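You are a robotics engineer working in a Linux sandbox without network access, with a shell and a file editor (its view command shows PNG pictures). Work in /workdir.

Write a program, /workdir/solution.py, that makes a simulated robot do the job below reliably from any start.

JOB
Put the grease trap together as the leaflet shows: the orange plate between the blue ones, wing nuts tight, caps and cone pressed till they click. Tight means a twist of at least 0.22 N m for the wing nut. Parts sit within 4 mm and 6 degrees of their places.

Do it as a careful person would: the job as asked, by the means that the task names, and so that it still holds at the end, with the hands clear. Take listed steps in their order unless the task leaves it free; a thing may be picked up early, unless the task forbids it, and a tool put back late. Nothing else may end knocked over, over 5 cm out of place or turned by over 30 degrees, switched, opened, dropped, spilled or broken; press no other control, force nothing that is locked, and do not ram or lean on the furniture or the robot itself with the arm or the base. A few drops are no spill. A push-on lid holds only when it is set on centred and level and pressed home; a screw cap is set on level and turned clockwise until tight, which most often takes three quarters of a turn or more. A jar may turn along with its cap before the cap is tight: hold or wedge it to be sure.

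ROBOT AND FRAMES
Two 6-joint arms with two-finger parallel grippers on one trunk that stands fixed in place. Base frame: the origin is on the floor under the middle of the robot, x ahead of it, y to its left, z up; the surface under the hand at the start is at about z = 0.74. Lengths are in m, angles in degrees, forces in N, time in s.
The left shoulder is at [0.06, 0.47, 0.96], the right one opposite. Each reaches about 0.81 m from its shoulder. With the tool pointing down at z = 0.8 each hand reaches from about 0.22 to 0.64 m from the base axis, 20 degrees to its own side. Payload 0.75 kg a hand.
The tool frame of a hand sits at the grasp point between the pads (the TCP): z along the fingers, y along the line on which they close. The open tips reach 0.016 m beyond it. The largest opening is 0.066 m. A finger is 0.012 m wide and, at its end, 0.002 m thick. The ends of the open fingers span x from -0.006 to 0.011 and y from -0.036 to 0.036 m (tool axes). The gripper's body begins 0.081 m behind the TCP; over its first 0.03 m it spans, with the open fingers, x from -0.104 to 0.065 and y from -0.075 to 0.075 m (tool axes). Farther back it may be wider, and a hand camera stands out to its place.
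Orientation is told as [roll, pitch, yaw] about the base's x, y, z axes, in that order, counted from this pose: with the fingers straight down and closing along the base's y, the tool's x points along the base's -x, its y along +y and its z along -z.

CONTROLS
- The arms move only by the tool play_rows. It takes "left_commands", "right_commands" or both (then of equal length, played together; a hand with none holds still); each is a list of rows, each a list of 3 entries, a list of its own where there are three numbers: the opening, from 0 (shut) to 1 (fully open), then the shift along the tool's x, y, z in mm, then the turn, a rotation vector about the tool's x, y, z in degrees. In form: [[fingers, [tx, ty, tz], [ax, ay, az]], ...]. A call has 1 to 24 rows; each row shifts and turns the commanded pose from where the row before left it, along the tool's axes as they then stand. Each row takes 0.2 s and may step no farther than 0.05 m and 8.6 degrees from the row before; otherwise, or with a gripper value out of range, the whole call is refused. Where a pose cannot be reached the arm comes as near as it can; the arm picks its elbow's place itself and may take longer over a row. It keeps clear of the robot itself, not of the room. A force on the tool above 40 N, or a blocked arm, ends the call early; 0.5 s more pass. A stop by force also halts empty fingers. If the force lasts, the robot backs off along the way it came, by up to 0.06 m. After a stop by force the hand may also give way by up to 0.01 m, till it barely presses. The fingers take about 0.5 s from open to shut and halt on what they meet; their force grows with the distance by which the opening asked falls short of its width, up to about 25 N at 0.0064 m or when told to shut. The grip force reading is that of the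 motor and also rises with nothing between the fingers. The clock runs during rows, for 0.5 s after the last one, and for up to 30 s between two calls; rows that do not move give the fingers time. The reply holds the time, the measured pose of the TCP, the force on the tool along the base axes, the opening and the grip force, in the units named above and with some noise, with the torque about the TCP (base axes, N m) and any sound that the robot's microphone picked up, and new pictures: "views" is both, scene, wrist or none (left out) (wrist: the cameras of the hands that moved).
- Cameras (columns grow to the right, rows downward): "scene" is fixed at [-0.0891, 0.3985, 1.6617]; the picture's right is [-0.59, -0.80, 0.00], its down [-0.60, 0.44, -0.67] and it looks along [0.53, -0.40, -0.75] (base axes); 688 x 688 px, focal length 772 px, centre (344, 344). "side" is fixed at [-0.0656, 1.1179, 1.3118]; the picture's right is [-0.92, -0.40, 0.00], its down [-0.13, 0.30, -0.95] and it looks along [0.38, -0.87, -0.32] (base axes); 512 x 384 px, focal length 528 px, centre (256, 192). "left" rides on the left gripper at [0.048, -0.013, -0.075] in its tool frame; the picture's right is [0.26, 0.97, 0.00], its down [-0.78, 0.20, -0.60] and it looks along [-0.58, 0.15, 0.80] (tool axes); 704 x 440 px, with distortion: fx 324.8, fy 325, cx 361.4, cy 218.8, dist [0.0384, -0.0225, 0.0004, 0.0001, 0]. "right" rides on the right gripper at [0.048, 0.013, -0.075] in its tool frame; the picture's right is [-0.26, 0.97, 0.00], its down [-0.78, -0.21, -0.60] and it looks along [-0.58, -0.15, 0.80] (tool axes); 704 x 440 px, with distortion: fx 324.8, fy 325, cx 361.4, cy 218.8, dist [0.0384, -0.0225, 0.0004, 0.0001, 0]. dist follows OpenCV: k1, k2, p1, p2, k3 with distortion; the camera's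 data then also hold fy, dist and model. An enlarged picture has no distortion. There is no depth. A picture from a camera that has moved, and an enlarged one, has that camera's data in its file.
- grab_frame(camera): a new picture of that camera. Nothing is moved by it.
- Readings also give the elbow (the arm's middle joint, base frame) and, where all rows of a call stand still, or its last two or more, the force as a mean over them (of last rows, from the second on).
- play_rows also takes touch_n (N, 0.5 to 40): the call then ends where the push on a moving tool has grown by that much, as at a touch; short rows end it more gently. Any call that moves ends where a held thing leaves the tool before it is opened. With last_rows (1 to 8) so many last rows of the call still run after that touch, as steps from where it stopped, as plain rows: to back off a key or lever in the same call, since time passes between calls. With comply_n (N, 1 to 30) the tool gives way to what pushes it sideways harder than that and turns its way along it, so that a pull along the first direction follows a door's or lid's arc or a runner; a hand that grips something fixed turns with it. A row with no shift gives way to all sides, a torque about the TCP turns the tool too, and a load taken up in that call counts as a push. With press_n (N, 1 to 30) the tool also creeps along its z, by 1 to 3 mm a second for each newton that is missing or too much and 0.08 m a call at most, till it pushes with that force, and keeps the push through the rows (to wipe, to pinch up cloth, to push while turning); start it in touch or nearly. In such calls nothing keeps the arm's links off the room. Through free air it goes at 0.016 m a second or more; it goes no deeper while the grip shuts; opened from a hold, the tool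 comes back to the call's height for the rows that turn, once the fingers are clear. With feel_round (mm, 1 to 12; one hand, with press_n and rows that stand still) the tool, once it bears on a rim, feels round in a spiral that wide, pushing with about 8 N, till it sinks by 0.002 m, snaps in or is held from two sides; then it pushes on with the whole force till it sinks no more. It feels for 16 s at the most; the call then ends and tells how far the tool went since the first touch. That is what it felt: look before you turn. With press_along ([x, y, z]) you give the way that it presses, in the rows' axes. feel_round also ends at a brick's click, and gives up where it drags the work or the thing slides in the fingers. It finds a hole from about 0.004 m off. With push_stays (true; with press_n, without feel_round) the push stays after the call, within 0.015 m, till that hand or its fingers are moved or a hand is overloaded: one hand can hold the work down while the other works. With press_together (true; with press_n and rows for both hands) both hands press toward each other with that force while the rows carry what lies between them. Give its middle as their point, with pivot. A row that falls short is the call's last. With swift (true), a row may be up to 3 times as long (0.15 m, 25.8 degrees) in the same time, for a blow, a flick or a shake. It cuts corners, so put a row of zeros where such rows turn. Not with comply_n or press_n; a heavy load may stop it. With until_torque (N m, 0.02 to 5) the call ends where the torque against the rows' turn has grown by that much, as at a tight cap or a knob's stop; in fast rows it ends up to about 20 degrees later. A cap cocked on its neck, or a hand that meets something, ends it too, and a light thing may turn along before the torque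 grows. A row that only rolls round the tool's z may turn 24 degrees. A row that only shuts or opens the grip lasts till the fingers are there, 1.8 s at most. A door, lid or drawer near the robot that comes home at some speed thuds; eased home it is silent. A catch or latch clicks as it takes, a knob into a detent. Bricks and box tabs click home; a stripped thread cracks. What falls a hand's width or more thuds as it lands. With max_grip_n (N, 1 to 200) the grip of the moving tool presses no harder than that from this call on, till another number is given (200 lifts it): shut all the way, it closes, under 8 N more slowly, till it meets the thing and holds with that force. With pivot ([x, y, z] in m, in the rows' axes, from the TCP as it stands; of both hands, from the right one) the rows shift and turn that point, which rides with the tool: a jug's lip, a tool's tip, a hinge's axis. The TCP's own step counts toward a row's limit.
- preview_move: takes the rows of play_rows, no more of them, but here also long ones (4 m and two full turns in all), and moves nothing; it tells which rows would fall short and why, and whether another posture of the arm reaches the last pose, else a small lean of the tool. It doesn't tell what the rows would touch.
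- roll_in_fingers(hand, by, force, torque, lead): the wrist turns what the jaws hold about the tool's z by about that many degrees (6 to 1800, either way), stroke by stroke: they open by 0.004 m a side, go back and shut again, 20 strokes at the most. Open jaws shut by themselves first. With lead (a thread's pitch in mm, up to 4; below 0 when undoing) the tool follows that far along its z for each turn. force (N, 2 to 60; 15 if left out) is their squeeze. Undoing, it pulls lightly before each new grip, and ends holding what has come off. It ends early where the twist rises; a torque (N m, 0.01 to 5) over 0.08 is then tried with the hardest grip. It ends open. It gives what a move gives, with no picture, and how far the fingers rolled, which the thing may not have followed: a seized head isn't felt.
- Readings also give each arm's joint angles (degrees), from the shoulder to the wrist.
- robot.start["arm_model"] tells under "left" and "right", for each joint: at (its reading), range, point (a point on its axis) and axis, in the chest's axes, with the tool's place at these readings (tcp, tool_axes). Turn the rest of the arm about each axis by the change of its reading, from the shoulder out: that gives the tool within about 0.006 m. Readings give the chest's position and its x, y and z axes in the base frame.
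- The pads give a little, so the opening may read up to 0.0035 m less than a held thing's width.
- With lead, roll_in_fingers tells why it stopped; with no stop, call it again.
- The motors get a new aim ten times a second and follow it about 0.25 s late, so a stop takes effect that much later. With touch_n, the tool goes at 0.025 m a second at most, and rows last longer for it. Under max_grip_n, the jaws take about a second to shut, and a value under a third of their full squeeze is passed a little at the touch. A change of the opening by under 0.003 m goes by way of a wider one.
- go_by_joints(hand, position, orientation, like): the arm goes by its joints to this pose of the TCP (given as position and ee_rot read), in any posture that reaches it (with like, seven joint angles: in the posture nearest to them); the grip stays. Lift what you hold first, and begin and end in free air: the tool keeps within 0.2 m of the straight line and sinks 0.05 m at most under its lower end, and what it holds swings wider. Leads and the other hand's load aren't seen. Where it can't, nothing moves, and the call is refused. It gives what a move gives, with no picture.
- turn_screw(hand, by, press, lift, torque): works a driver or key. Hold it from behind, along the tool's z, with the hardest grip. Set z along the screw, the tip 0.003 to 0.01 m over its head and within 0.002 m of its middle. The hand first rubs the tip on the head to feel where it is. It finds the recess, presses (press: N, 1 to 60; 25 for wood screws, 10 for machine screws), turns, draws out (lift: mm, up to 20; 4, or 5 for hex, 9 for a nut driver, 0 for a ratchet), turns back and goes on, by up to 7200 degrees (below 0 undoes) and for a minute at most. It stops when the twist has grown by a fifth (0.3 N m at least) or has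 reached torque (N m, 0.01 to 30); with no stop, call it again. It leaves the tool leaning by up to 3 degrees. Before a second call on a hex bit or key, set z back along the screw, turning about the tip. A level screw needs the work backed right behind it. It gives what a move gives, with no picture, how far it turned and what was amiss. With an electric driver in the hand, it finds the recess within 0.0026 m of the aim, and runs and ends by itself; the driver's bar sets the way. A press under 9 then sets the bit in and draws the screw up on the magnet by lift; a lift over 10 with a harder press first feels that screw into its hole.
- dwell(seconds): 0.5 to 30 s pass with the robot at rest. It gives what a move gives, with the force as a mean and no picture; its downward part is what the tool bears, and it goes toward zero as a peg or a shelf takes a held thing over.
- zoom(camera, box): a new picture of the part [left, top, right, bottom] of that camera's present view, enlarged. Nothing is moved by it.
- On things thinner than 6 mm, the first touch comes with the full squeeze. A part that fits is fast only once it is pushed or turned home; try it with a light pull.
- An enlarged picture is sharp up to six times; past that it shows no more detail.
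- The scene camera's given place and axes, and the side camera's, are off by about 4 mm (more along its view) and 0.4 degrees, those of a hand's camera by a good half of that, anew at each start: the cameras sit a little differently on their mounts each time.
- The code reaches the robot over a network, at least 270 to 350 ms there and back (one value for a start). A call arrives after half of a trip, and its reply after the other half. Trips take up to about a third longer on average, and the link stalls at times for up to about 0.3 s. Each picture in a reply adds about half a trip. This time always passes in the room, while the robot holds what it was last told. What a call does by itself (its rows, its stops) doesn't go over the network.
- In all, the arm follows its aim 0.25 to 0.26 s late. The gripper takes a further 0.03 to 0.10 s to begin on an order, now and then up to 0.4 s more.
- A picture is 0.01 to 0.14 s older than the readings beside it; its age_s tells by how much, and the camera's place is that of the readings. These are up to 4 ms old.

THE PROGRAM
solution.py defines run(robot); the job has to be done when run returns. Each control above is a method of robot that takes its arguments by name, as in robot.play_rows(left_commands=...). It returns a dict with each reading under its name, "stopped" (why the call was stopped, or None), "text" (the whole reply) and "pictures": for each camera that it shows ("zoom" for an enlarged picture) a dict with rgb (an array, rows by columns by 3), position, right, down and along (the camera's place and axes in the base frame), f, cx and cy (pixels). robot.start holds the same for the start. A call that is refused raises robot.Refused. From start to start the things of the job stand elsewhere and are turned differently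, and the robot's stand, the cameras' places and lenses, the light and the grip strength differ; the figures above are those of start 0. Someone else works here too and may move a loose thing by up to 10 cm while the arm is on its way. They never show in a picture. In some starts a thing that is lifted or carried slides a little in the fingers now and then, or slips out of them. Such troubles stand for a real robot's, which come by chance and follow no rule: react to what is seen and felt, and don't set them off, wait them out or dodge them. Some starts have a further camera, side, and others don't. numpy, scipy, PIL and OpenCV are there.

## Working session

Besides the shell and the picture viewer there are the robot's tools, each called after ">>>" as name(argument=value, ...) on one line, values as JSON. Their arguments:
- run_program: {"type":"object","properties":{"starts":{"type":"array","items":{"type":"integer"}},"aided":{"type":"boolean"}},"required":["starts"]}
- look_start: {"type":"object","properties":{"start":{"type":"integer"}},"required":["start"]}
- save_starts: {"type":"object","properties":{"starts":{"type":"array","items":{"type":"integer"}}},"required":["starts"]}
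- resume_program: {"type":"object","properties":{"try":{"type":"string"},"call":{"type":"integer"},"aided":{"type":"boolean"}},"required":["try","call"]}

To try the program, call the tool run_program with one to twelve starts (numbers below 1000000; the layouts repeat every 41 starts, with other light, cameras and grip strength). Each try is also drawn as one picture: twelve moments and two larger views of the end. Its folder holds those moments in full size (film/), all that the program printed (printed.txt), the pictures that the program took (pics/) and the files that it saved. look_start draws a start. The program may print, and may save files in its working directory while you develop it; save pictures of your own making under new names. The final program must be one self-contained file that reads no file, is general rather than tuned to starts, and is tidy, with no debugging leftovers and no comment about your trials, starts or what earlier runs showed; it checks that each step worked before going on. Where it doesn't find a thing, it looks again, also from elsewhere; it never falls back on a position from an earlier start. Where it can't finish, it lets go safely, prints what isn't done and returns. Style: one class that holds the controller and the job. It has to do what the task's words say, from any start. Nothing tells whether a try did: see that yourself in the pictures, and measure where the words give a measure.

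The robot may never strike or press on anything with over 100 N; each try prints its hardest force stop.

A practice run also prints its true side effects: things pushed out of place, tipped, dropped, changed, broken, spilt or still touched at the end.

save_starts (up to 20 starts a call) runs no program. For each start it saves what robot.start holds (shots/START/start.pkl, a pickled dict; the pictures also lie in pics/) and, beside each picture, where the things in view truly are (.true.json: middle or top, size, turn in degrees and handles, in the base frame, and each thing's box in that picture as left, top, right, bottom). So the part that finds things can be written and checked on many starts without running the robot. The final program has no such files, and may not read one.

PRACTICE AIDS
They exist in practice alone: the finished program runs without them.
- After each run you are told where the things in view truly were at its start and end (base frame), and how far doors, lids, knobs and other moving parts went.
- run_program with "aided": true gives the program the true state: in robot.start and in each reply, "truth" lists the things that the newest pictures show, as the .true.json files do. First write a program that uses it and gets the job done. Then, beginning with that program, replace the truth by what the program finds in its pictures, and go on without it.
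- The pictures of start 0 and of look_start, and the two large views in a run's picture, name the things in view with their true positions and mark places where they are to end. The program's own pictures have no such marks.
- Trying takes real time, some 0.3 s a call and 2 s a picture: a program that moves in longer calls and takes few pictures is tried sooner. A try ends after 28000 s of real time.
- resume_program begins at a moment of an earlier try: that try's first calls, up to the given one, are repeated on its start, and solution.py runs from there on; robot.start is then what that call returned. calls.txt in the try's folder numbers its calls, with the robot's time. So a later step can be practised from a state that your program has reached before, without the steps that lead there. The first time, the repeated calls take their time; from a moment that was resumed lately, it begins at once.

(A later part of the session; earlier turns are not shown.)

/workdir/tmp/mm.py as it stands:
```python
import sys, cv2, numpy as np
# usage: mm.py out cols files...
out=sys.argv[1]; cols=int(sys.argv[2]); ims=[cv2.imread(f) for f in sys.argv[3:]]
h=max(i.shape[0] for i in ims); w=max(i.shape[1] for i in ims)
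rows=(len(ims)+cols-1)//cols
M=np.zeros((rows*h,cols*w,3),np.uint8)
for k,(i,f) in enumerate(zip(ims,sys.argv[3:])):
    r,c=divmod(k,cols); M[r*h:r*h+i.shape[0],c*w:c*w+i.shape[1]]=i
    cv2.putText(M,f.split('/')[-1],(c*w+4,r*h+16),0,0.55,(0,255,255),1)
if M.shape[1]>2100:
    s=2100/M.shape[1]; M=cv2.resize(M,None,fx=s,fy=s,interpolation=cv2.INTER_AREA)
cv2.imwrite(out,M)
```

```bash
cd /workdir; sed -n 795,975p runs/045_start93/log.txt | cut -c1-170 | grep -v "picture" | head -120; R=runs/045_start93; python tmp/mm.py tmp/m.png 3 $R/v066_left.jpg $R/v067_left.jpg $R/v068_scene.jpg $R/v073_side.jpg $R/v196_left.jpg $R/v202_left.jpg
```

```text
[568 t1093 r1744]  drive l 13 to [0.48 0.25 0.99] miss [-0.98 -0.53 -3.35] [0.2 0.3 0.1] F [-10.    6.8  -3.1] op 65.8 {'rest': 2}
[569 t1093 r1745]    rack       ok  m0.79 n649 s2 step [-0.92  0.86  0.7 ] [-0.    0.03  0.08] 
[569 t1093 r1745]    tank       ok  m0.66 n111 s12 step [-0.96 -0.74 -1.4 ] [ 0.23 -0.2  -0.12] 
[574 t1093 r1757]    pipe       ok  m0.83 n140 s0 step [ 0.03 -0.36 -0.32] [-0.91  0.79 -0.13] 
[575 t1102 r1761]  drive l 10 to [0.4  0.26 0.9 ] miss [-0.43 -1.32  2.51] [-0.3 -0.   0.4] F [ 7.6 -5.3 -0.8] op 65.8 {'rest': 2}
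[576 t1102 r1763]    rack       ok  m0.82 n404 s1 step [0.06 0.18 0.7 ] [ 0.03 -0.01  0.08] 
[576 t1102 r1763]    pipe       ok  m0.83 n99 s0 step [-0.23  0.15 -0.49] [-0.83  0.44  0.11] 
[576 t1102 r1768] TAKE pipe left tilt 4 cost 1.5
[577 t1112 r1777]  drive l 12 to [0.45 0.22 0.83] miss [-0.22 -1.5  -1.38] [0.1 0.  0. ] F [ 1.6 -0.6  2.8] op 65.8 {'rest': 2}
[578 t1112 r1779]    rack       ok  m0.85 n239 s1 step [-0.48  0.58  0.02] [ 0.01 -0.11  0.04] 
[578 t1112 r1779]    pipe       ok  m0.83 n146 s4 step [0.   0.1  0.22] [-1.3   2.28 -0.69] 
[578 t1112 r1779]    nut in     ok  m0.54 n191 s2 step [-0.34  0.41  0.29] [ 0.05 -0.07 -0.66] 
[579 t1114 r1781]  drive l  3 to [0.45 0.22 0.8 ] miss [-1.29  0.87 -0.64] [0.1 0.1 0.1] F [-8.5  4.5  3. ] op 44.9 
[580 t1116 r1782]  drive l  4 to [0.45 0.22 0.77] miss [ 0.04 -0.06 -0.3 ] [ 0.1  0.3 -0.1] F [-6.7  3.   3.4] op 44.9 
[581 t1117 r1784]  opening 0 [30.5]
[582 t1119 r1787]  drive l  4 to [0.46 0.22 0.8 ] miss [ 0.68  1.41 -1.11] [ 0.3 -0.5 -0.2] F [ 2.7 -1.4 -6.7] op 30.5 {'rest': 2}
[583 t1119 r1789]    rack       ok  m0.84 n117 s2 step [-0.2   0.37  0.14] [-0.09 -0.3  -0.  ] 
[583 t1119 r1789]    pipe       ok  m0.73 n227 s3 step [0.4  0.67 2.14] [ 0.76  0.57 -0.08] 
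[583 t1119 r1789] SET DOWN pipe left [0.33 0.28 0.76]
[585 t1128 r1802]  drive l 27 to [0.39 0.28 0.8 ] miss [-0.79 -0.03  3.02] [-0.2 -0.5  0.3] F [ 2.9 -1.1  3.2] op 30.5 {'rest': 2}
[586 t1128 r1805]    rack       ok  m0.85 n539 s1 step [-0.7   0.59  0.58] [ 0.18 -0.07  0.1 ] 
[586 t1128 r1805]    pipe       ok  m0.79 n228 s1 step [-0.63 -0.13  0.56] [0.04 0.2  0.13] 
[587 t1130 r1808]  drive l  2 to [0.39 0.28 0.79] miss [-1.23  0.16  0.53] [ 0.1  0.4 -0.1] F [-4.9  3.6  3.1] op 30.5 
[588 t1132 r1811]  drive l  2 to [0.39 0.28 0.77] miss [ 0.56 -0.53  0.01] [-0.3  0.   0.1] F [ 0.3 -0.8  2.5] op 30.5 
[589 t1133 r1813]  drive l  1 to [0.39 0.28 0.77] miss [ 0.86 -0.35  0.68] [-0.2 -0.1 -0.1] F [ 1.2 -0.5  4.5] op 30.5 {'free': False}
[590 t1134 r1815]  drive l  1 to [0.39 0.28 0.76] miss [2.28 0.02 2.14] [-0.4 -0.4 -0.1] F [-0.9 -1.3  9.2] op 30.1 {'free': False}
[591 t1136 r1818]  drive l  1 to [0.39 0.28 0.76] miss [3.5 0.1 3.9] [-0.4 -0.7  0.1] F [-3.5  2.1 14.3] op 30.0 {'free': False}
[592 t1137 r1820]  drive l  1 to [0.39 0.28 0.76] miss [ 0.21 -0.08  0.19] [ 0.  -0.1 -0.1] F [-4.   1.3  1.9] op 30.0 {'free': False, 'push': None}
[593 t1138 r1822]  opening 39.0 [39.3]
[594 t1141 r1826]  drive l  8 to [0.39 0.28 0.8 ] miss [-0.47  1.86 -2.08] [ 0.1 -0.2  0.2] F [ 0.8  1.  -6. ] op 39.3 
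[595 t1143 r1828]  drive l  3 to [0.39 0.28 0.83] miss [0.02 0.8  0.62] [ 0. -0.  0.] F [ 0.3  1.  -5.7] op 66.0 {'rest': 2}
[595 t1143 r1828] FIND {'pipe'}
[597 t1151 r1839]  drive l 31 to [0.25 0.54 0.96] miss [0.4  0.93 4.61] [ 0.2 -0.8 -0.3] F [0.6 0.4 4.4] op 66.0 {'rest': 2}
[598 t1151 r1841]    lid        ok  m0.79 n527 s0 step [-0.02 -0.07 -0.04] [ 0.03 -0.01  0.05] 
[598 t1151 r1841]    rack       ok  m0.79 n423 s0 step [ 0.08 -0.05 -0.06] [ 0.01 -0.03  0.01] 
[598 t1151 r1841]    tank       ok  m0.70 n370 s1 step [0.03 0.03 0.07] [-0.1   0.02 -0.02] 
[604 t1151 r1866]    lid        ok  m0.75 n154 s0 step [ 0.1   0.15 -0.12] [-0.02 -0.   -0.01] 
[611 t1178 r1893]  drive r 52 to [ 0.33 -0.12  0.99] miss [ 3.55 -2.25 -9.32] [-0.8  0.8 -0.4] F [-6.7 -8.4 -2. ] op 66.1 {'rest': 2}
[612 t1178 r1896]    lid        ok  m0.78 n344 s0 step [0.24 0.29 0.23] [ 0.01 -0.03 -0.03] 
[612 t1178 r1896]    tank       ok  m0.69 n266 s3 step [-0.42 -0.41  1.25] [ 0.15 -0.02 -0.03] 
[618 t1190 r1919]  drive r 15 to [ 0.33 -0.42  0.99] miss [ 1.74 -1.12  2.39] [-0.1 -0.5  0.7] F [7.5 1.7 1.4] op 66.1 {'rest': 2}
[619 t1190 r1922]    lid        ok  m0.64 n493 s0 step [-0.05  0.13  0.13] [-0.09 -0.02  0.1 ] 
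[624 t1198 r1940]  drive r 13 to [ 0.48 -0.25  0.99] miss [ 0.26 -0.94 -2.92] [-0.5  0.4 -0.4] F [-8.5 -4.3 -2.3] op 66.1 {'rest': 2}
[625 t1198 r1942]    rack       ok  m0.81 n244 s1 step [1.   0.65 1.18] [ 0.13 -0.07 -0.01] 
[625 t1198 r1942]    lid        ok  m0.75 n157 s2 step [-0.73 -0.55  1.03] [-0.01  0.02  0.  ] 
[631 t1208 r1961]  drive r 13 to [ 0.33 -0.45  0.99] miss [-0.08  1.16  0.68] [ 0.3 -0.8  0.2] F [7.5 2.2 2. ] op 66.1 {'rest': 2}
[632 t1208 r1964]    lid        ok  m0.59 n309 s0 step [ 0.47 -0.27  0.04] [ 0.02 -0.03 -0.01] 
[632 t1208 r1964]    tank       ok  m0.68 n160 s15 step [-0.1  -0.37 -0.34] [-0.45  0.05  0.07] 
[636 t1219 r1982]  drive r 16 to [ 0.33 -0.55  0.99] miss [-0.02  2.25  2.13] [ 0.4 -0.1 -0.1] F [-4.2  2.3 -0.1] op 66.1 {'rest': 2}
[637 t1219 r1984]    lid        ok  m0.63 n218 s0 step [0.41 0.39 0.11] [ 0.14 -0.09 -0.  ] 
[641 t1230 r2002]  drive r 30 to [ 0.04 -0.67  0.96] miss [0.24 0.74 5.12] [-0.2  0.2  0.1] F [ 0.1 -0.7  3. ] op 66.1 {'rest': 2}
[643 t1238 r2012]  drive l 28 to [0.33 0.12 0.99] miss [-2.64 -2.12 -7.2 ] [ 0.8  0.6 -0. ] F [-5.7  8.1 -1.4] op 66.0 {'rest': 2}
[644 t1238 r2014]    tank       ok  m0.70 n262 s3 step [-0.95 -0.81 -1.01] [0.11 0.06 0.06] 
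[646 t1238 r2022]    pipe       ok  m0.81 n321 s2 step [ 0.63  1.02 -1.32] [-11.18  -1.02  -0.49] 
[647 t1245 r2028]  drive l 12 to [0.33 0.31 0.9 ] miss [0.62 0.69 0.03] [-0.2 -0.  -0.1] F [ 7.1 -4.9 -1.4] op 66.0 {'rest': 2}
[648 t1245 r2031]    rack       ok  m0.81 n668 s1 step [0.59 0.48 1.27] [ 0.02 -0.09  0.1 ] 
[648 t1245 r2031]    pipe       ok  m0.79 n130 s6 step [-2.14 -6.5   0.77] [ 4.95 -0.72  0.71] 
[648 t1245 r2032] TAKE pipe left tilt 45 cost 3.6
[650 t1258 r2047]  drive l 40 to [0.39 0.28 0.83] miss [ 1.23  1.22 -1.51] [ 0.1 -0.6  0.2] F [ 1.8 -1.   3.1] op 66.0 {'rest': 2}
[651 t1258 r2051]    pipe       ok  m0.72 n137 s13 step [-1.76  0.24 -0.69] [ 0.36  1.48 -0.5 ] 
[652 t1261 r2054]  drive l  3 to [0.39 0.28 0.8 ] miss [-2.44  0.98 -1.38] [0.1 0.6 0. ] F [-8.3  4.8  3.9] op 45.0 
[653 t1262 r2055]  drive l  1 to [0.39 0.28 0.8 ] miss [ 0.04 -0.08 -0.41] [-0.1  0.2  0. ] F [-1.   0.9 -3.9] op 45.0 
[654 t1264 r2057]  drive l  4 to [0.39 0.28 0.77] miss [ 1.79 -0.13  0.38] [-0.  -0.5  0. ] F [-1.8 -0.2  3.2] op 45.0 
[655 t1265 r2059]  drive l  1 to [0.39 0.28 0.77] miss [-0.48 -0.07 -1.18] [ 0.   0.2 -0. ] F [-0.9  0.8  1.2] op 45.0 
[656 t1267 r2060]  opening 0 [32.5]
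[657 t1269 r2063]  drive l  4 to [0.39 0.28 0.8 ] miss [ 0.56 -0.67 -1.39] [ 0.2  0.2 -0.1] F [10.6 -4.3 -6.3] op 32.5 {'rest': 2}
[658 t1269 r2066]    pipe       ok  m0.68 n354 s8 step [-2.36 -1.2   2.13] [0.37 1.26 0.77] 
[658 t1269 r2066] SET DOWN pipe left [0.37 0.3  0.74]
[661 t1287 r2092]  drive l 57 to [0.38 0.3  0.83] miss [-2.21  0.1   4.03] [ 0.1 -0.4 -0.4] F [ 1.7 -1.   3.3] op 32.5 {'rest': 2}
[662 t1287 r2094]    pipe       ok  m0.81 n358 s13 step [-0.66 -0.89 -0.41] [-1.37  0.81  0.6 ] 
[663 t1289 r2096]  drive l  2 to [0.38 0.3  0.82] miss [-1.04  1.22 -0.89] [ 0.2  0.4 -0.2] F [-6.8  2.   3.5] op 32.5 
[664 t1290 r2097]  drive l  1 to [0.38 0.3  0.82] miss [ 0.   -0.86 -0.78] [-0.   0.1  0.2] F [ 5.9 -0.1 -4.8] op 32.5 
[665 t1292 r2100]  drive l  2 to [0.38 0.3  0.8 ] miss [-0.49 -0.42  0.13] [0.  0.2 0.2] F [-7.4  0.6  2.8] op 32.5 
[666 t1293 r2102]  drive l  1 to [0.38 0.3  0.8 ] miss [-0.21 -0.23  0.17] [-0.2 -0.1 -0.2] F [-6.5  1.8  2.5] op 32.5 {'free': False}
[667 t1294 r2104]  drive l  1 to [0.38 0.3  0.79] miss [ 0.77 -1.11  1.65] [ 0.1 -0.2 -0. ] F [-8.1  2.7  6.2] op 32.5 {'free': False}
[668 t1296 r2106]  drive l  1 to [0.38 0.3  0.79] miss [ 1.09 -1.51  4.46] [-0.1 -0.2  0. ] F [-3.4  1.4 11.3] op 32.1 {'free': False}
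[669 t1297 r2107]  drive l  1 to [0.38 0.3  0.8 ] miss [0.21 0.1  0.2 ] [-0.1 -0.   0.2] F [ 0.4  0.2 -0.5] op 32.1 {'free': False, 'push': None}
[670 t1298 r2109]  opening 39.0 [39.1]
[671 t1301 r2112]  drive l 10 to [0.38 0.3  0.85] miss [ 0.14 -0.42 -1.66] [ 0.2  0.  -0.1] F [-1.2  0.5 -5.9] op 39.1 
[672 t1303 r2115]  drive l  3 to [0.38 0.3  0.87] miss [ 0.47 -0.97  1.78] [-0.2 -0.4 -0.3] F [ 1.9  0.  -6.1] op 66.0 {'rest': 2}
[673 t1303 r2117]    pipe       ok  m0.85 n234 s8 step [-9.92 13.06  0.48] [0.14 0.26 0.23] 
[673 t1303 r2117] TAKE pipe left tilt 28 cost 5.9
[674 t1309 r2122]  drive l  9 to [0.37 0.3  0.88] miss [-1.55 -0.76  0.63] [-0.   0.1  0. ] F [ 9.  -5.  -1.9] op 66.0 {'rest': 2}
[675 t1309 r2124]    rack       ok  m0.86 n320 s1 step [0.42 0.05 0.96] [-0.08 -0.17  0.  ] 
[675 t1309 r2124]    pipe       ok  m0.83 n224 s3 step [-0.45  1.19 -0.53] [-0.06 -0.05  0.24] 
[675 t1309 r2124]    nut in     ok  m0.63 n107 s1 step [ 0.18 -0.25 -0.22] [ 0.08 -0.03 -0.08] 
[676 t1311 r2126]  drive l  3 to [0.37 0.3  0.85] miss [0.63 0.33 0.6 ] [-0.1  0.1  0.1] F [ 1.7 -1.7  3.6] op 50.0 
[677 t1312 r2127]  drive l  2 to [0.37 0.3  0.83] miss [ 0.38  0.55 -0.31] [-0.1 -0.   0.2] F [ 1.1 -1.4  2.9] op 50.0 
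[678 t1314 r2129]  opening 0 [30.2]
[679 t1316 r2132]  drive l  4 to [0.37 0.31 0.86] miss [-0.42  0.   -1.01] [0.2 0.1 0.1] F [ 1.1 -0.9 -5.7] op 30.2 {'rest': 2}
[680 t1316 r2134]    rack       ok  m0.87 n124 s1 step [0.1  0.41 0.62] [ 0.03 -0.17  0.05] 
[680 t1316 r2134]    pipe       ok  m0.75 n242 s4 step [ 1.97 -0.81 -0.66] [0.23 0.17 0.12] 
[680 t1316 r2134] INSERT pipe
[682 t1328 r2153]  drive l 46 to [ 0.38 -0.07  0.96] miss [-2.36  0.26 -7.31] [ 0.6  0.1 -0.1] F [ 2.9 -4.4  2.3] op 30.2 {'rest': 2}
[683 t1328 r2155]    tank       ok  m0.78 n218 s13 step [ 0.38 -0.92  0.85] [ 0.62  0.45 -0.14] 
[683 t1328 r2155]    pipe       ok  m0.80 n242 s1 step [-0.07  0.3   0.14] [0.08 0.03 0.2 ] 
[684 t1332 r2160]  drive l  9 to [ 0.38 -0.07  0.87] miss [-0.31 -1.75 -1.65] [ 0.4  0.5 -0.2] F [ 1.7 -2.6  2.8] op 30.2 
[685 t1332 r2163]    tank       ok  m0.59 n253 s6 step [-0.39 -0.2  -0.21] [-0.02 -0.1  -0.01] 
[685 t1332 r2163]    pipe       ok  m0.87 n114 s5 step [ 1.66 -0.73 -0.08] [-0.09  0.11 -0.07] 
[686 t1332 r2165]    tank       ok  m0.88 n126 s14 step [ 1.12  0.22 -0.77] [-0.03  0.43 -0.06] 
[686 t1332 r2165]    pipe       ok  m0.69 n242 s3 step [-0.14  0.05 -0.37] [-0.14 -0.07 -0.23] 
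[687 t1334 r2168]  drive l  1 to [ 0.38 -0.07  0.87] miss [-1.04  0.74 -2.92] [ 0.2  0.1 -0.5] F [  9.6 -15.4  -3. ] op 30.2 
[688 t1336 r2170]  drive l  1 to [ 0.38 -0.07  0.87] miss [1.19 0.59 0.09] [ 0.1 -0.3  0.1] F [-4.3  7.  -1.4] op 30.2 
[689 t1337 r2172]  drive l  1 to [ 0.38 -0.07  0.86] miss [ 0.4  -0.25  1.93] [-0.2 -0.   0.1] F [ 0.1 -2.5  2.6] op 30.2 
[690 t1338 r2174]  drive l  1 to [ 0.38 -0.07  0.86] miss [ 0.3  -0.15  1.42] [-0.1 -0.   0.1] F [ 1.1 -2.3  3.2] op 30.2 
[691 t1340 r2176]  drive l  1 to [ 0.38 -0.07  0.86] miss [-0.39  0.93 -1.88] [0.  0.1 0. ] F [ 2.3 -4.3  2.8] op 30.2 
[692 t1341 r2178]  drive l  1 to [ 0.38 -0.07  0.86] miss [-0.04 -0.26  2.16] [ 0.1  0.3 -0.1] F [-8.2 12.3 -1. ] op 30.2 
[693 t1342 r2180]  drive l  1 to [ 0.38 -0.07  0.86] miss [ 0.69  1.26 -3.05] [ 0.3 -0.2  0. ] F [  8.6 -14.5  -2.1] op 30.2 
[694 t1344 r2183]  drive l  1 to [ 0.38 -0.07  0.86] miss [ 0.59 -0.05 -0.63] [ 0.  -0.1 -0. ] F [-1.6  1.  -4.9] op 30.2 
[695 t1363 r2230]   !! play_rows None {'the left tool went since the first touch': [0.0005, 0.0, -0.0006]}
[695 t1363 r2230] PRESS 9 height 19.8 clicked set() [ 1.8  -3.9   9.2  -0.3   0.07  0.  ]
[697 t1364 r2235]    pipe       ok  m0.83 n242 s9 step [-0.16  0.43  0.25] [ 0.38 -0.02  0.12] 
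[697 t1364 r2235]    tank       ok  m0.89 n116 s1 step [ 0.13 -0.21 -0.47] [-0.06  0.15  0.06] 
[698 t1364 r2238]    tank       ok  m0.59 n234 s3 step [-0.59 -0.84 -0.1 ] [-0.14 -0.06 -0.02] 
[698 t1364 r2238]    pipe       ok  m0.93 n50 s3 step [-0.2   0.3   0.26] [ 0.21 -0.05  0.01] 
[699 t1364 r2241]    tank       ok  m0.88 n116 s5 step [0.58 0.8  0.09] [0.07 0.02 0.03] 
[699 t1364 r2241]    pipe       ok  m0.84 n245 s4 step [-0.11  0.27  0.15] [ 0.22 -0.02  0.05] 
[700 t1367 r2245]  drive l  2 to [ 0.38 -0.08  0.87] miss [-0.1   0.59 -2.19] [ 0.  -0.2  0.1] F [-0.4  0.2 -5.6] op 30.2 {'free': False}
```

View /workdir/tmp/m.png

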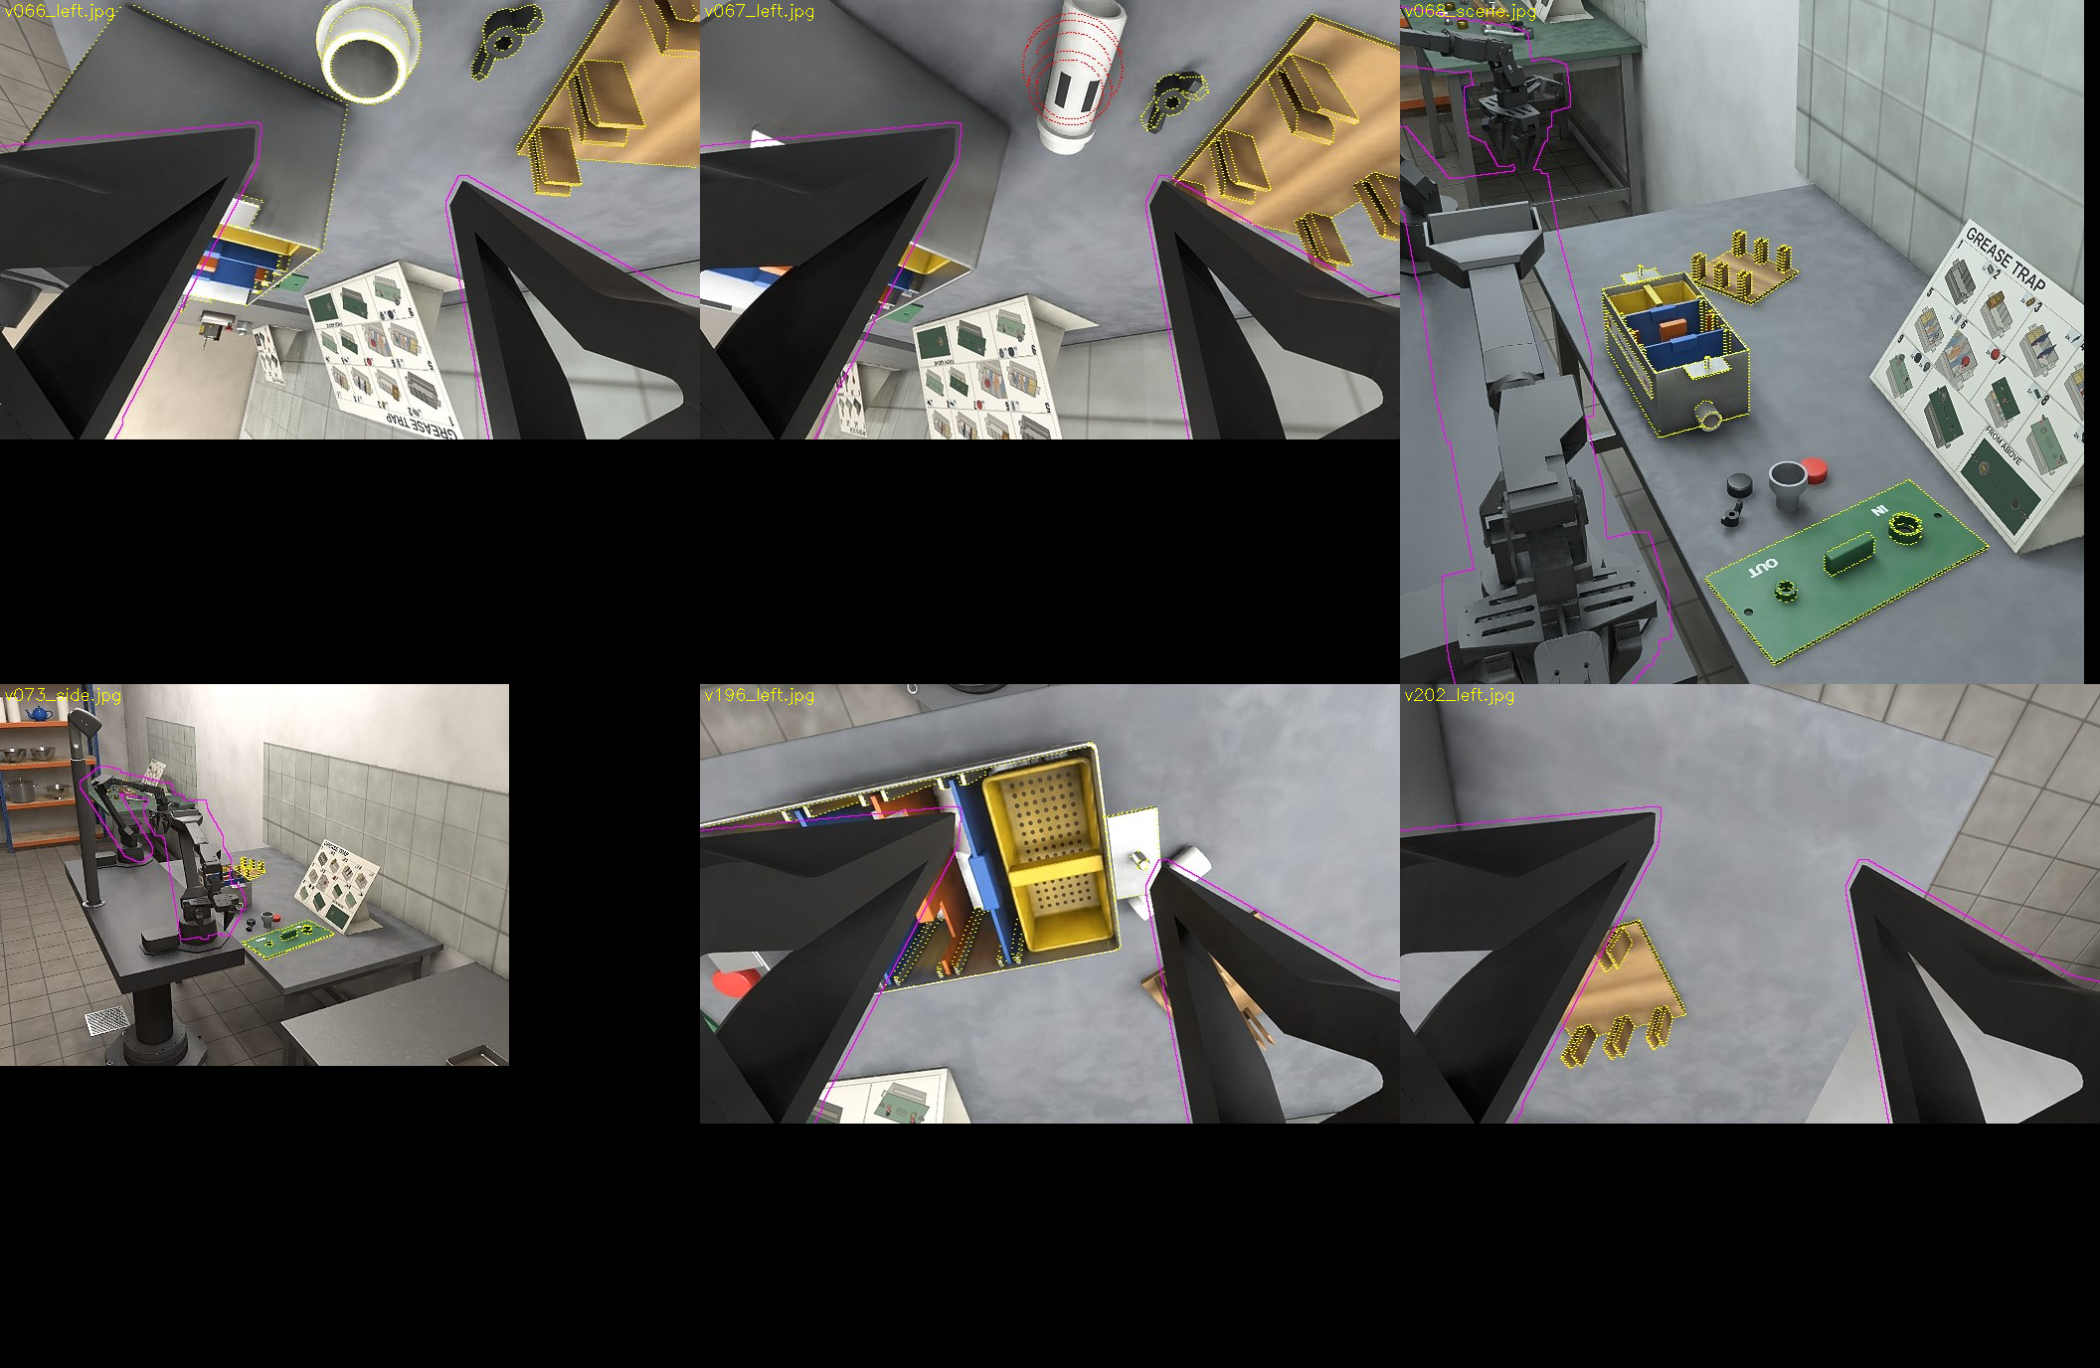

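```bash
cd /workdir; cat src/k_fit.py; grep -n "find_lost\|viewpoints" -A12 dev/fake.py | head -60
```

```text
    # ------------------------------------------------------------ fitting parts

    def over_seat(self, plan, height=0.0):
        """The hand's pose that has its part so high over the seat."""
        return lifted(self.pose(SEATS[plan.name].host) @ plan.place @ inv(self.bodies[plan.name].place), height)

    def height_of(self, plan):
        """How high the part is over its seat."""
        return self.offset_of(plan.name)[2, 3]

    def study(self, plan):
        """Measures the held part and its seat from several sides; either may turn out to have moved."""
        name, host = plan.name, SEATS[plan.name].host
        mouth = lifted(self.pose(host) @ plan.place, kind_of(name).gate)
        points = np.vstack([self.corners_of(name), box_round(shape_of(name), mouth, 0.04)])
        names = list(dict.fromkeys(("tank", host, name)))
        looks = [self.look("scene", *names, marks=(), points=points)]
        looks += [self.look(hand, *names, marks=()) for hand in (plan.hand, OTHER[plan.hand])
                  if not self.arms[hand].parked]
        if not any(fits[own].good for fits in looks for own in names[:-1]):
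            if any(fits[own].count > 60 and fits[own].match < 0.3 for fits in looks for own in names[:-1]):
                self.lost.add("tank")
                raise Setback("the tank is not where it was")
        if not any(fits[name].good for fits in looks):
            raise Setback(f"the {name} has slid in the fingers")

    def close_in(self, plan):
        """Comes down to just over the seat's mouth in short steps, so that friction acts as it will further down."""
        hand, gate = plan.hand, kind_of(plan.name).gate
        self.settle(hand, self.over_seat(plan, gate + 0.01), 0.002, self.bodies[plan.name].place[:3, 3])
        self.study(plan)
        for height in (0.008, 0.0055, 0.003):
            self.drive({hand: [self.over_seat(plan, gate + height)]})
        self.settle(hand, self.over_seat(plan, gate + 0.003), 0.0008, self.bodies[plan.name].place[:3, 3])

    def slide_home(self, plan):
        """Lets a loose part down into its seat; tells whether it got there."""
        hand, part = plan.hand, kind_of(plan.name)
        if self.lower(hand, self.over_seat(plan, part.gate), 0.011) > -0.004:
            return False
        if part.gate > 0.03:
            self.lower(hand, self.over_seat(plan, plan.drop + 0.004), 0, 0.01)
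        if not plan.drop:
            self.lower(hand, self.over_seat(plan), 0.009)
        if self.height_of(plan) > part.home + 1.2 * plan.drop:
            self.look(hand, plan.name, "tank", marks=())
        return self.height_of(plan) < part.home + 1.2 * plan.drop

    def press_home(self, plan):
        """Feels a close-fitting part into its seat, harder each time; tells whether it got there."""
        part = kind_of(plan.name)
        for force in part.press:
            self.press(plan.hand, force)
            if plan.name in self.clicked:
                return True
            self.anchor(plan.hand)
            self.look(plan.hand, plan.name, SEATS[plan.name].host, marks=())
            if not part.home < self.height_of(plan) < part.gate - 0.002:
                break
        return self.height_of(plan) <= part.home

    def click_home(self, plan):
        """Lets a push-on part down on its collar and pushes, harder step by step; tells whether it got down."""
        name, hand = plan.name, plan.hand
        height = self.lower(hand, self.over_seat(plan), 0.002)
        if name not in self.clicked and height > kind_of(name).home and not self.press_home(plan):
            return False
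        goal = lifted(self.tool(hand), -0.002)
        for force in PUSHES:
            if name not in self.clicked:
                self.drive({hand: [goal]}, rest=2, free=False, push=[0, 0, -force])
        return True

    def carry_in(self, plan):
        """Brings the held part over its seat; as the lid hides the tank from its own hand, the other one watches."""
        name, hand, host = plan.name, plan.hand, SEATS[plan.name].host
        if name == "lid":
            self.look("scene", host, points=self.corners_of(host), marks=())
        self.travel(hand, self.over_seat(plan, kind_of(name).entry))
        if name == "lid":
            self.study(plan)
            self.travel(OTHER[hand], watch_post(OTHER[hand], self.pose(host)))
            self.doubt(OTHER[hand], 2 * LOCAL_ERROR)
            self.look(OTHER[hand], host, name, marks=())
        elif not self.look(hand, host, name)[host].good:
            self.study(plan)

    def insert(self, plan):
        """Puts the held part into its seat, measuring anew after each miss."""
        name, hand, part = plan.name, plan.hand, kind_of(plan.name)
        put_home = self.click_home if part.clicks else self.press_home if part.press else self.slide_home
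        self.carry_in(plan)
        for _ in range(3):
            self.close_in(plan)
            if put_home(plan):
                return
            self.doubt("tank", JOLT / 2)
            self.study(plan)
            self.glide(hand, lifted(self.tool(hand), part.gate + 0.008 - self.height_of(plan)), 0.008, free=False)
        raise Setback(f"the {name} doesn't go into its place")

    def offset_of(self, name):
        """A part's pose as seen from its seat."""
        return inv(self.pose(SEATS[name].host) @ SEATS[name].places[0]) @ self.pose(name)

    def sits(self, name):
        offset = self.offset_of(name)
        return (np.linalg.norm(offset[:2, 3]) < 0.004 and offset[2, 3] < kind_of(name).home + 0.0005
                and lean_of(offset) < 5.5)

    def put_in_seat(self, name):
        """Enters a part as riding in its seat; a nut keeps its height and heading."""
        place, offset = SEATS[name].places[0], self.offset_of(name)
        if name in NUTS:
            place = place @ frame([0, 0, offset[2, 3]], rz(heading(offset)))
        self.add(name, place, SEAT_ERROR, SEATS[name].host)

    def note_seated(self, name):
        if self.bodies[name].holder != SEATS[name].host:
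            self.put_in_seat(name)
        (self.threaded if name in NUTS else self.seated).add(name)

    def inspect(self, name, hand):
        """Sees whether a part has stayed in its seat, with a second camera if the first doesn't show that."""
        fits, place = [], self.bodies[name].place
        for camera, points in ((hand, None), ("scene", self.corners_of(name, 0.05))):
            self.add(name, place, SEAT_ERROR, SEATS[name].host)
            fits.append(self.look(camera, name, points=points)[name])
            if fits[-1].good and self.sits(name):
                return
        if any(found.good or found.count > 60 for found in fits):
            self.mislay(name)
            raise Setback(f"the {name} doesn't sit in its place")

    def leave_seated(self, plan):
        """Lets go of a part in its seat and makes sure that it stays there."""
        name = plan.name
        if name in NUTS:
            self.start_thread(plan)
        self.let_go(plan)
        self.put_in_seat(name)
        self.doubt("tank", JOLT / 2)
        if name not in self.clicked:
            self.inspect(name, plan.hand)
            if kind_of(name).clicks:
                raise Setback(f"the {name} hasn't clicked in")
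        self.note_seated(name)

    # ------------------------------------------------------------ wing nuts

    def start_thread(self, plan):
        """Gives the held nut its first turn, with a light push."""
        hand, axis, start = plan.hand, self.pose(plan.name)[:3, 3], self.tool(plan.hand)
        angles = np.radians(np.arange(7.5, max(100 - self.arms[hand].q[5], 30), 7.5))
        self.drive({hand: [lifted(twist(np.r_[0, 0, 0, 0, 0, -angle], axis) @ start, -0.002) for angle in angles]},
                   free=False)

    def nut_grip(self, name, hand):
        """The hand's pose round a nut's hub, just over the lid and with the wrist wound back."""
        nut, lid = self.pose(name), self.pose("tank") @ SEATS[name].places[0]
        poses = [frame([*nut[:2, 3], lid[2, 3]], rz(heading(nut) + turn)) @ NUT_GRIP for turn in (0, 180)]
        return min(poses, key=lambda tool: abs(joints_for(hand, tool)[5] + 75))

    def twist_of(self, hand):
        """The torque (N m) with which a hand turns clockwise."""
        arm = self.arms[hand]
        return -arm.load[3:] @ arm.read[:3, 2]

    def draw_tight(self, hand):
        """Turns on in small steps, the hub slipping till the wings bear on the fingers; tells whether it got tight."""
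        arm = self.arms[hand]
        for _ in range(12):
            stopped = self.play({hand: rolled(arm.aim, 6, 7)}, 3)
            if self.twist_of(hand) > TIGHT:
                return True
            if stopped:
                raise Setback(f"the turn was stopped: {stopped}")
        return False

    def stroke(self, name, hand):
        """Grips a nut, turns it half round and winds the hand back above its wings; tells whether it is tight."""
        arm, body = self.arms[hand], self.bodies[name]
        arm.grip = NUT_OPENING / WIDEST
        self.settle(hand, self.nut_grip(name, hand), 0.0015)
        before, low = arm.q[5], lifted(arm.aim, -0.0015)
        snug = self.play({hand: [0, low, *rolled(low, 90 - before, 18)]}, 2, until_torque=0.15)
        snug = snug or self.twist_of(hand) > SNUG
        self.anchor(hand)
        if not 0.014 < arm.opening < 0.023:
            raise Setback(f"the fingers missed the hub of the {name}")
        tight = snug and self.draw_tight(hand)
        turned = arm.q[5] - before - 25 * tight
        sunk = min(NUT_PITCH * turned / 360, self.slack_under(name))
        body.place = lifted(body.place @ frame(axes=rz(-turned)), -sunk)
        self.doubt(name, HUB_SLIP if snug else STROKE_ERROR)
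        self.doubt("tank", JOLT / 4)
        if tight:
            self.drive({hand: [self.tool(hand) @ frame(axes=rz(-6))]}, free=False)
            self.set_opening(NUT_OPENING, hand)
            self.withdraw(hand, self.top_of(name))
            return True
        rise = [self.aim_for(hand, lifted(self.tool(hand), NUT_HOVER * share)) for share in (0.3, 0.65, 1, 1.05)]
        back = joints_for(hand, self.nut_grip(name, hand))[5] - joints_for(hand, self.tool(hand))[5]
        hover = self.aim_for(hand, lifted(self.nut_grip(name, hand), NUT_HOVER))
        self.play({hand: [NUT_OPENING, *rise, *rolled(rise[-1], back, 23), hover]}, 2)
        self.anchor(hand)
        if snug:
            self.check(hand, name)
        return False

    def slack_under(self, name):
        """How far a nut has yet to go down to the lid."""
        return max(self.bodies[name].place[2, 3] - SEATS[name].places[0][2, 3], 0)

    def tighten(self, name):
        """Screws a nut down till it takes the torque."""
        hand = hand_at(SEATS[name].end, self.pose("tank"))
        self.clear_for(hand)
        self.arms[hand].grip = 1.0
        self.travel(hand, lifted(self.nut_grip(name, hand), NUT_HOVER))
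        self.check(hand, name)
        for count in range(1, 25):
            tight = self.stroke(name, hand)
            if tight or count % 2:
                self.check(hand, name)
            if tight or (count >= 9 and self.slack_under(name) > 0.0065):
                break
        if self.slack_under(name) > 0.0065:
            self.threaded.remove(name)
            raise Setback(f"the {name} hasn't caught its thread")
        if not tight or self.slack_under(name) > 0.003:
            raise Setback(f"the {name} isn't tight on the lid")
        self.seated.add(name)
74:    def find_lost(s):
75:        for c in s.viewpoints(): break
76-        for n in sorted(s.lost,key=V.THINGS.index):
77-            h=s.on[n] if s.on[n] in s.W else None
78-            s.add(n,s.W[n] if h else s.true(n),V.FIND_ERROR,h)
79-        sought,s.lost=s.lost,set(); s.t+=5
80-        for n in sought:
81-            if n in s.fallen: s.examine(n)
82:    def survey(s): s.find_lost(); s.bench=s.B.copy(); s.t+=25; s.tight()
83-    def tight(s):
84-        s.bench+=[[.01,.03],[-.045,-.03]]
85-        if os.environ.get('TIGHT'): y=np.concatenate([V.apply(T,V.shape_of(n).points)[:,1] for n,T in s.truths().items()]); s.bench[:,1]=y.min()-.01,y.max()+.01
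86-    def take(s,p):
87-        s.p=p; s.doing='take:'+p.name
88-        if s.rng.random()<s.nudge and not s.on[p.name]: s.scatter(p.name,s.true(p.name),.05,.1); s.say(f'*nudge {p.name}*')
89-        s.say(f"{'' if p.place is not None else '>'}{p.name}:{p.hand[0]}{round(180-V.lean_of(p.goal@p.grip))}"); super().take(p)
90-    def deliver(s,p): s.doing='put:'+p.name; super().deliver(p)
91-    def haul(s,p):
92-        s.doing='haul:tank'
93-        if s.rng.random()<s.nudge: s.scatter('tank',s.true('tank'),.05,.1); s.say('*nudge tank*')
94-        s.say(f'HAUL{p.way[-1][:2,3].round(3)}@{s.t:.0f}'); super().haul(p)
```

```bash
cd /workdir; grep -n "WIDE" runs/045_start9*/log.txt runs/045_start8*/log.txt | grep -E "tank|lid" | cut -c1-170; echo; grep -n "TAKE pipe" runs/045_start91/log.txt; cat runs/045_start91/printed.txt
```

```text
runs/045_start90/log.txt:677:[461 t863 r1416]    tank       ok  m0.78 n53 s10 step [-0.28  8.81  0.67] [-0.02  0.35  7.47] WIDE 
runs/045_start91/log.txt:675:[463 t908 r1639]    tank       ok  m0.77 n121 s26 step [ 0.42  2.66 -2.75] [-0.99 -0.31 -0.28] WIDE 
runs/045_start87/log.txt:87:[40 t92 r191]    lid        ok  m0.65 n489 s10 step [ 20.33 -11.61  12.03] [-1.8  -3.97  3.73] WIDE 

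511:[357 t662 r1064] TAKE pipe left tilt 28 cost 5.1
Setback: the pipe doesn't go into its place
The grease trap is put together.
```

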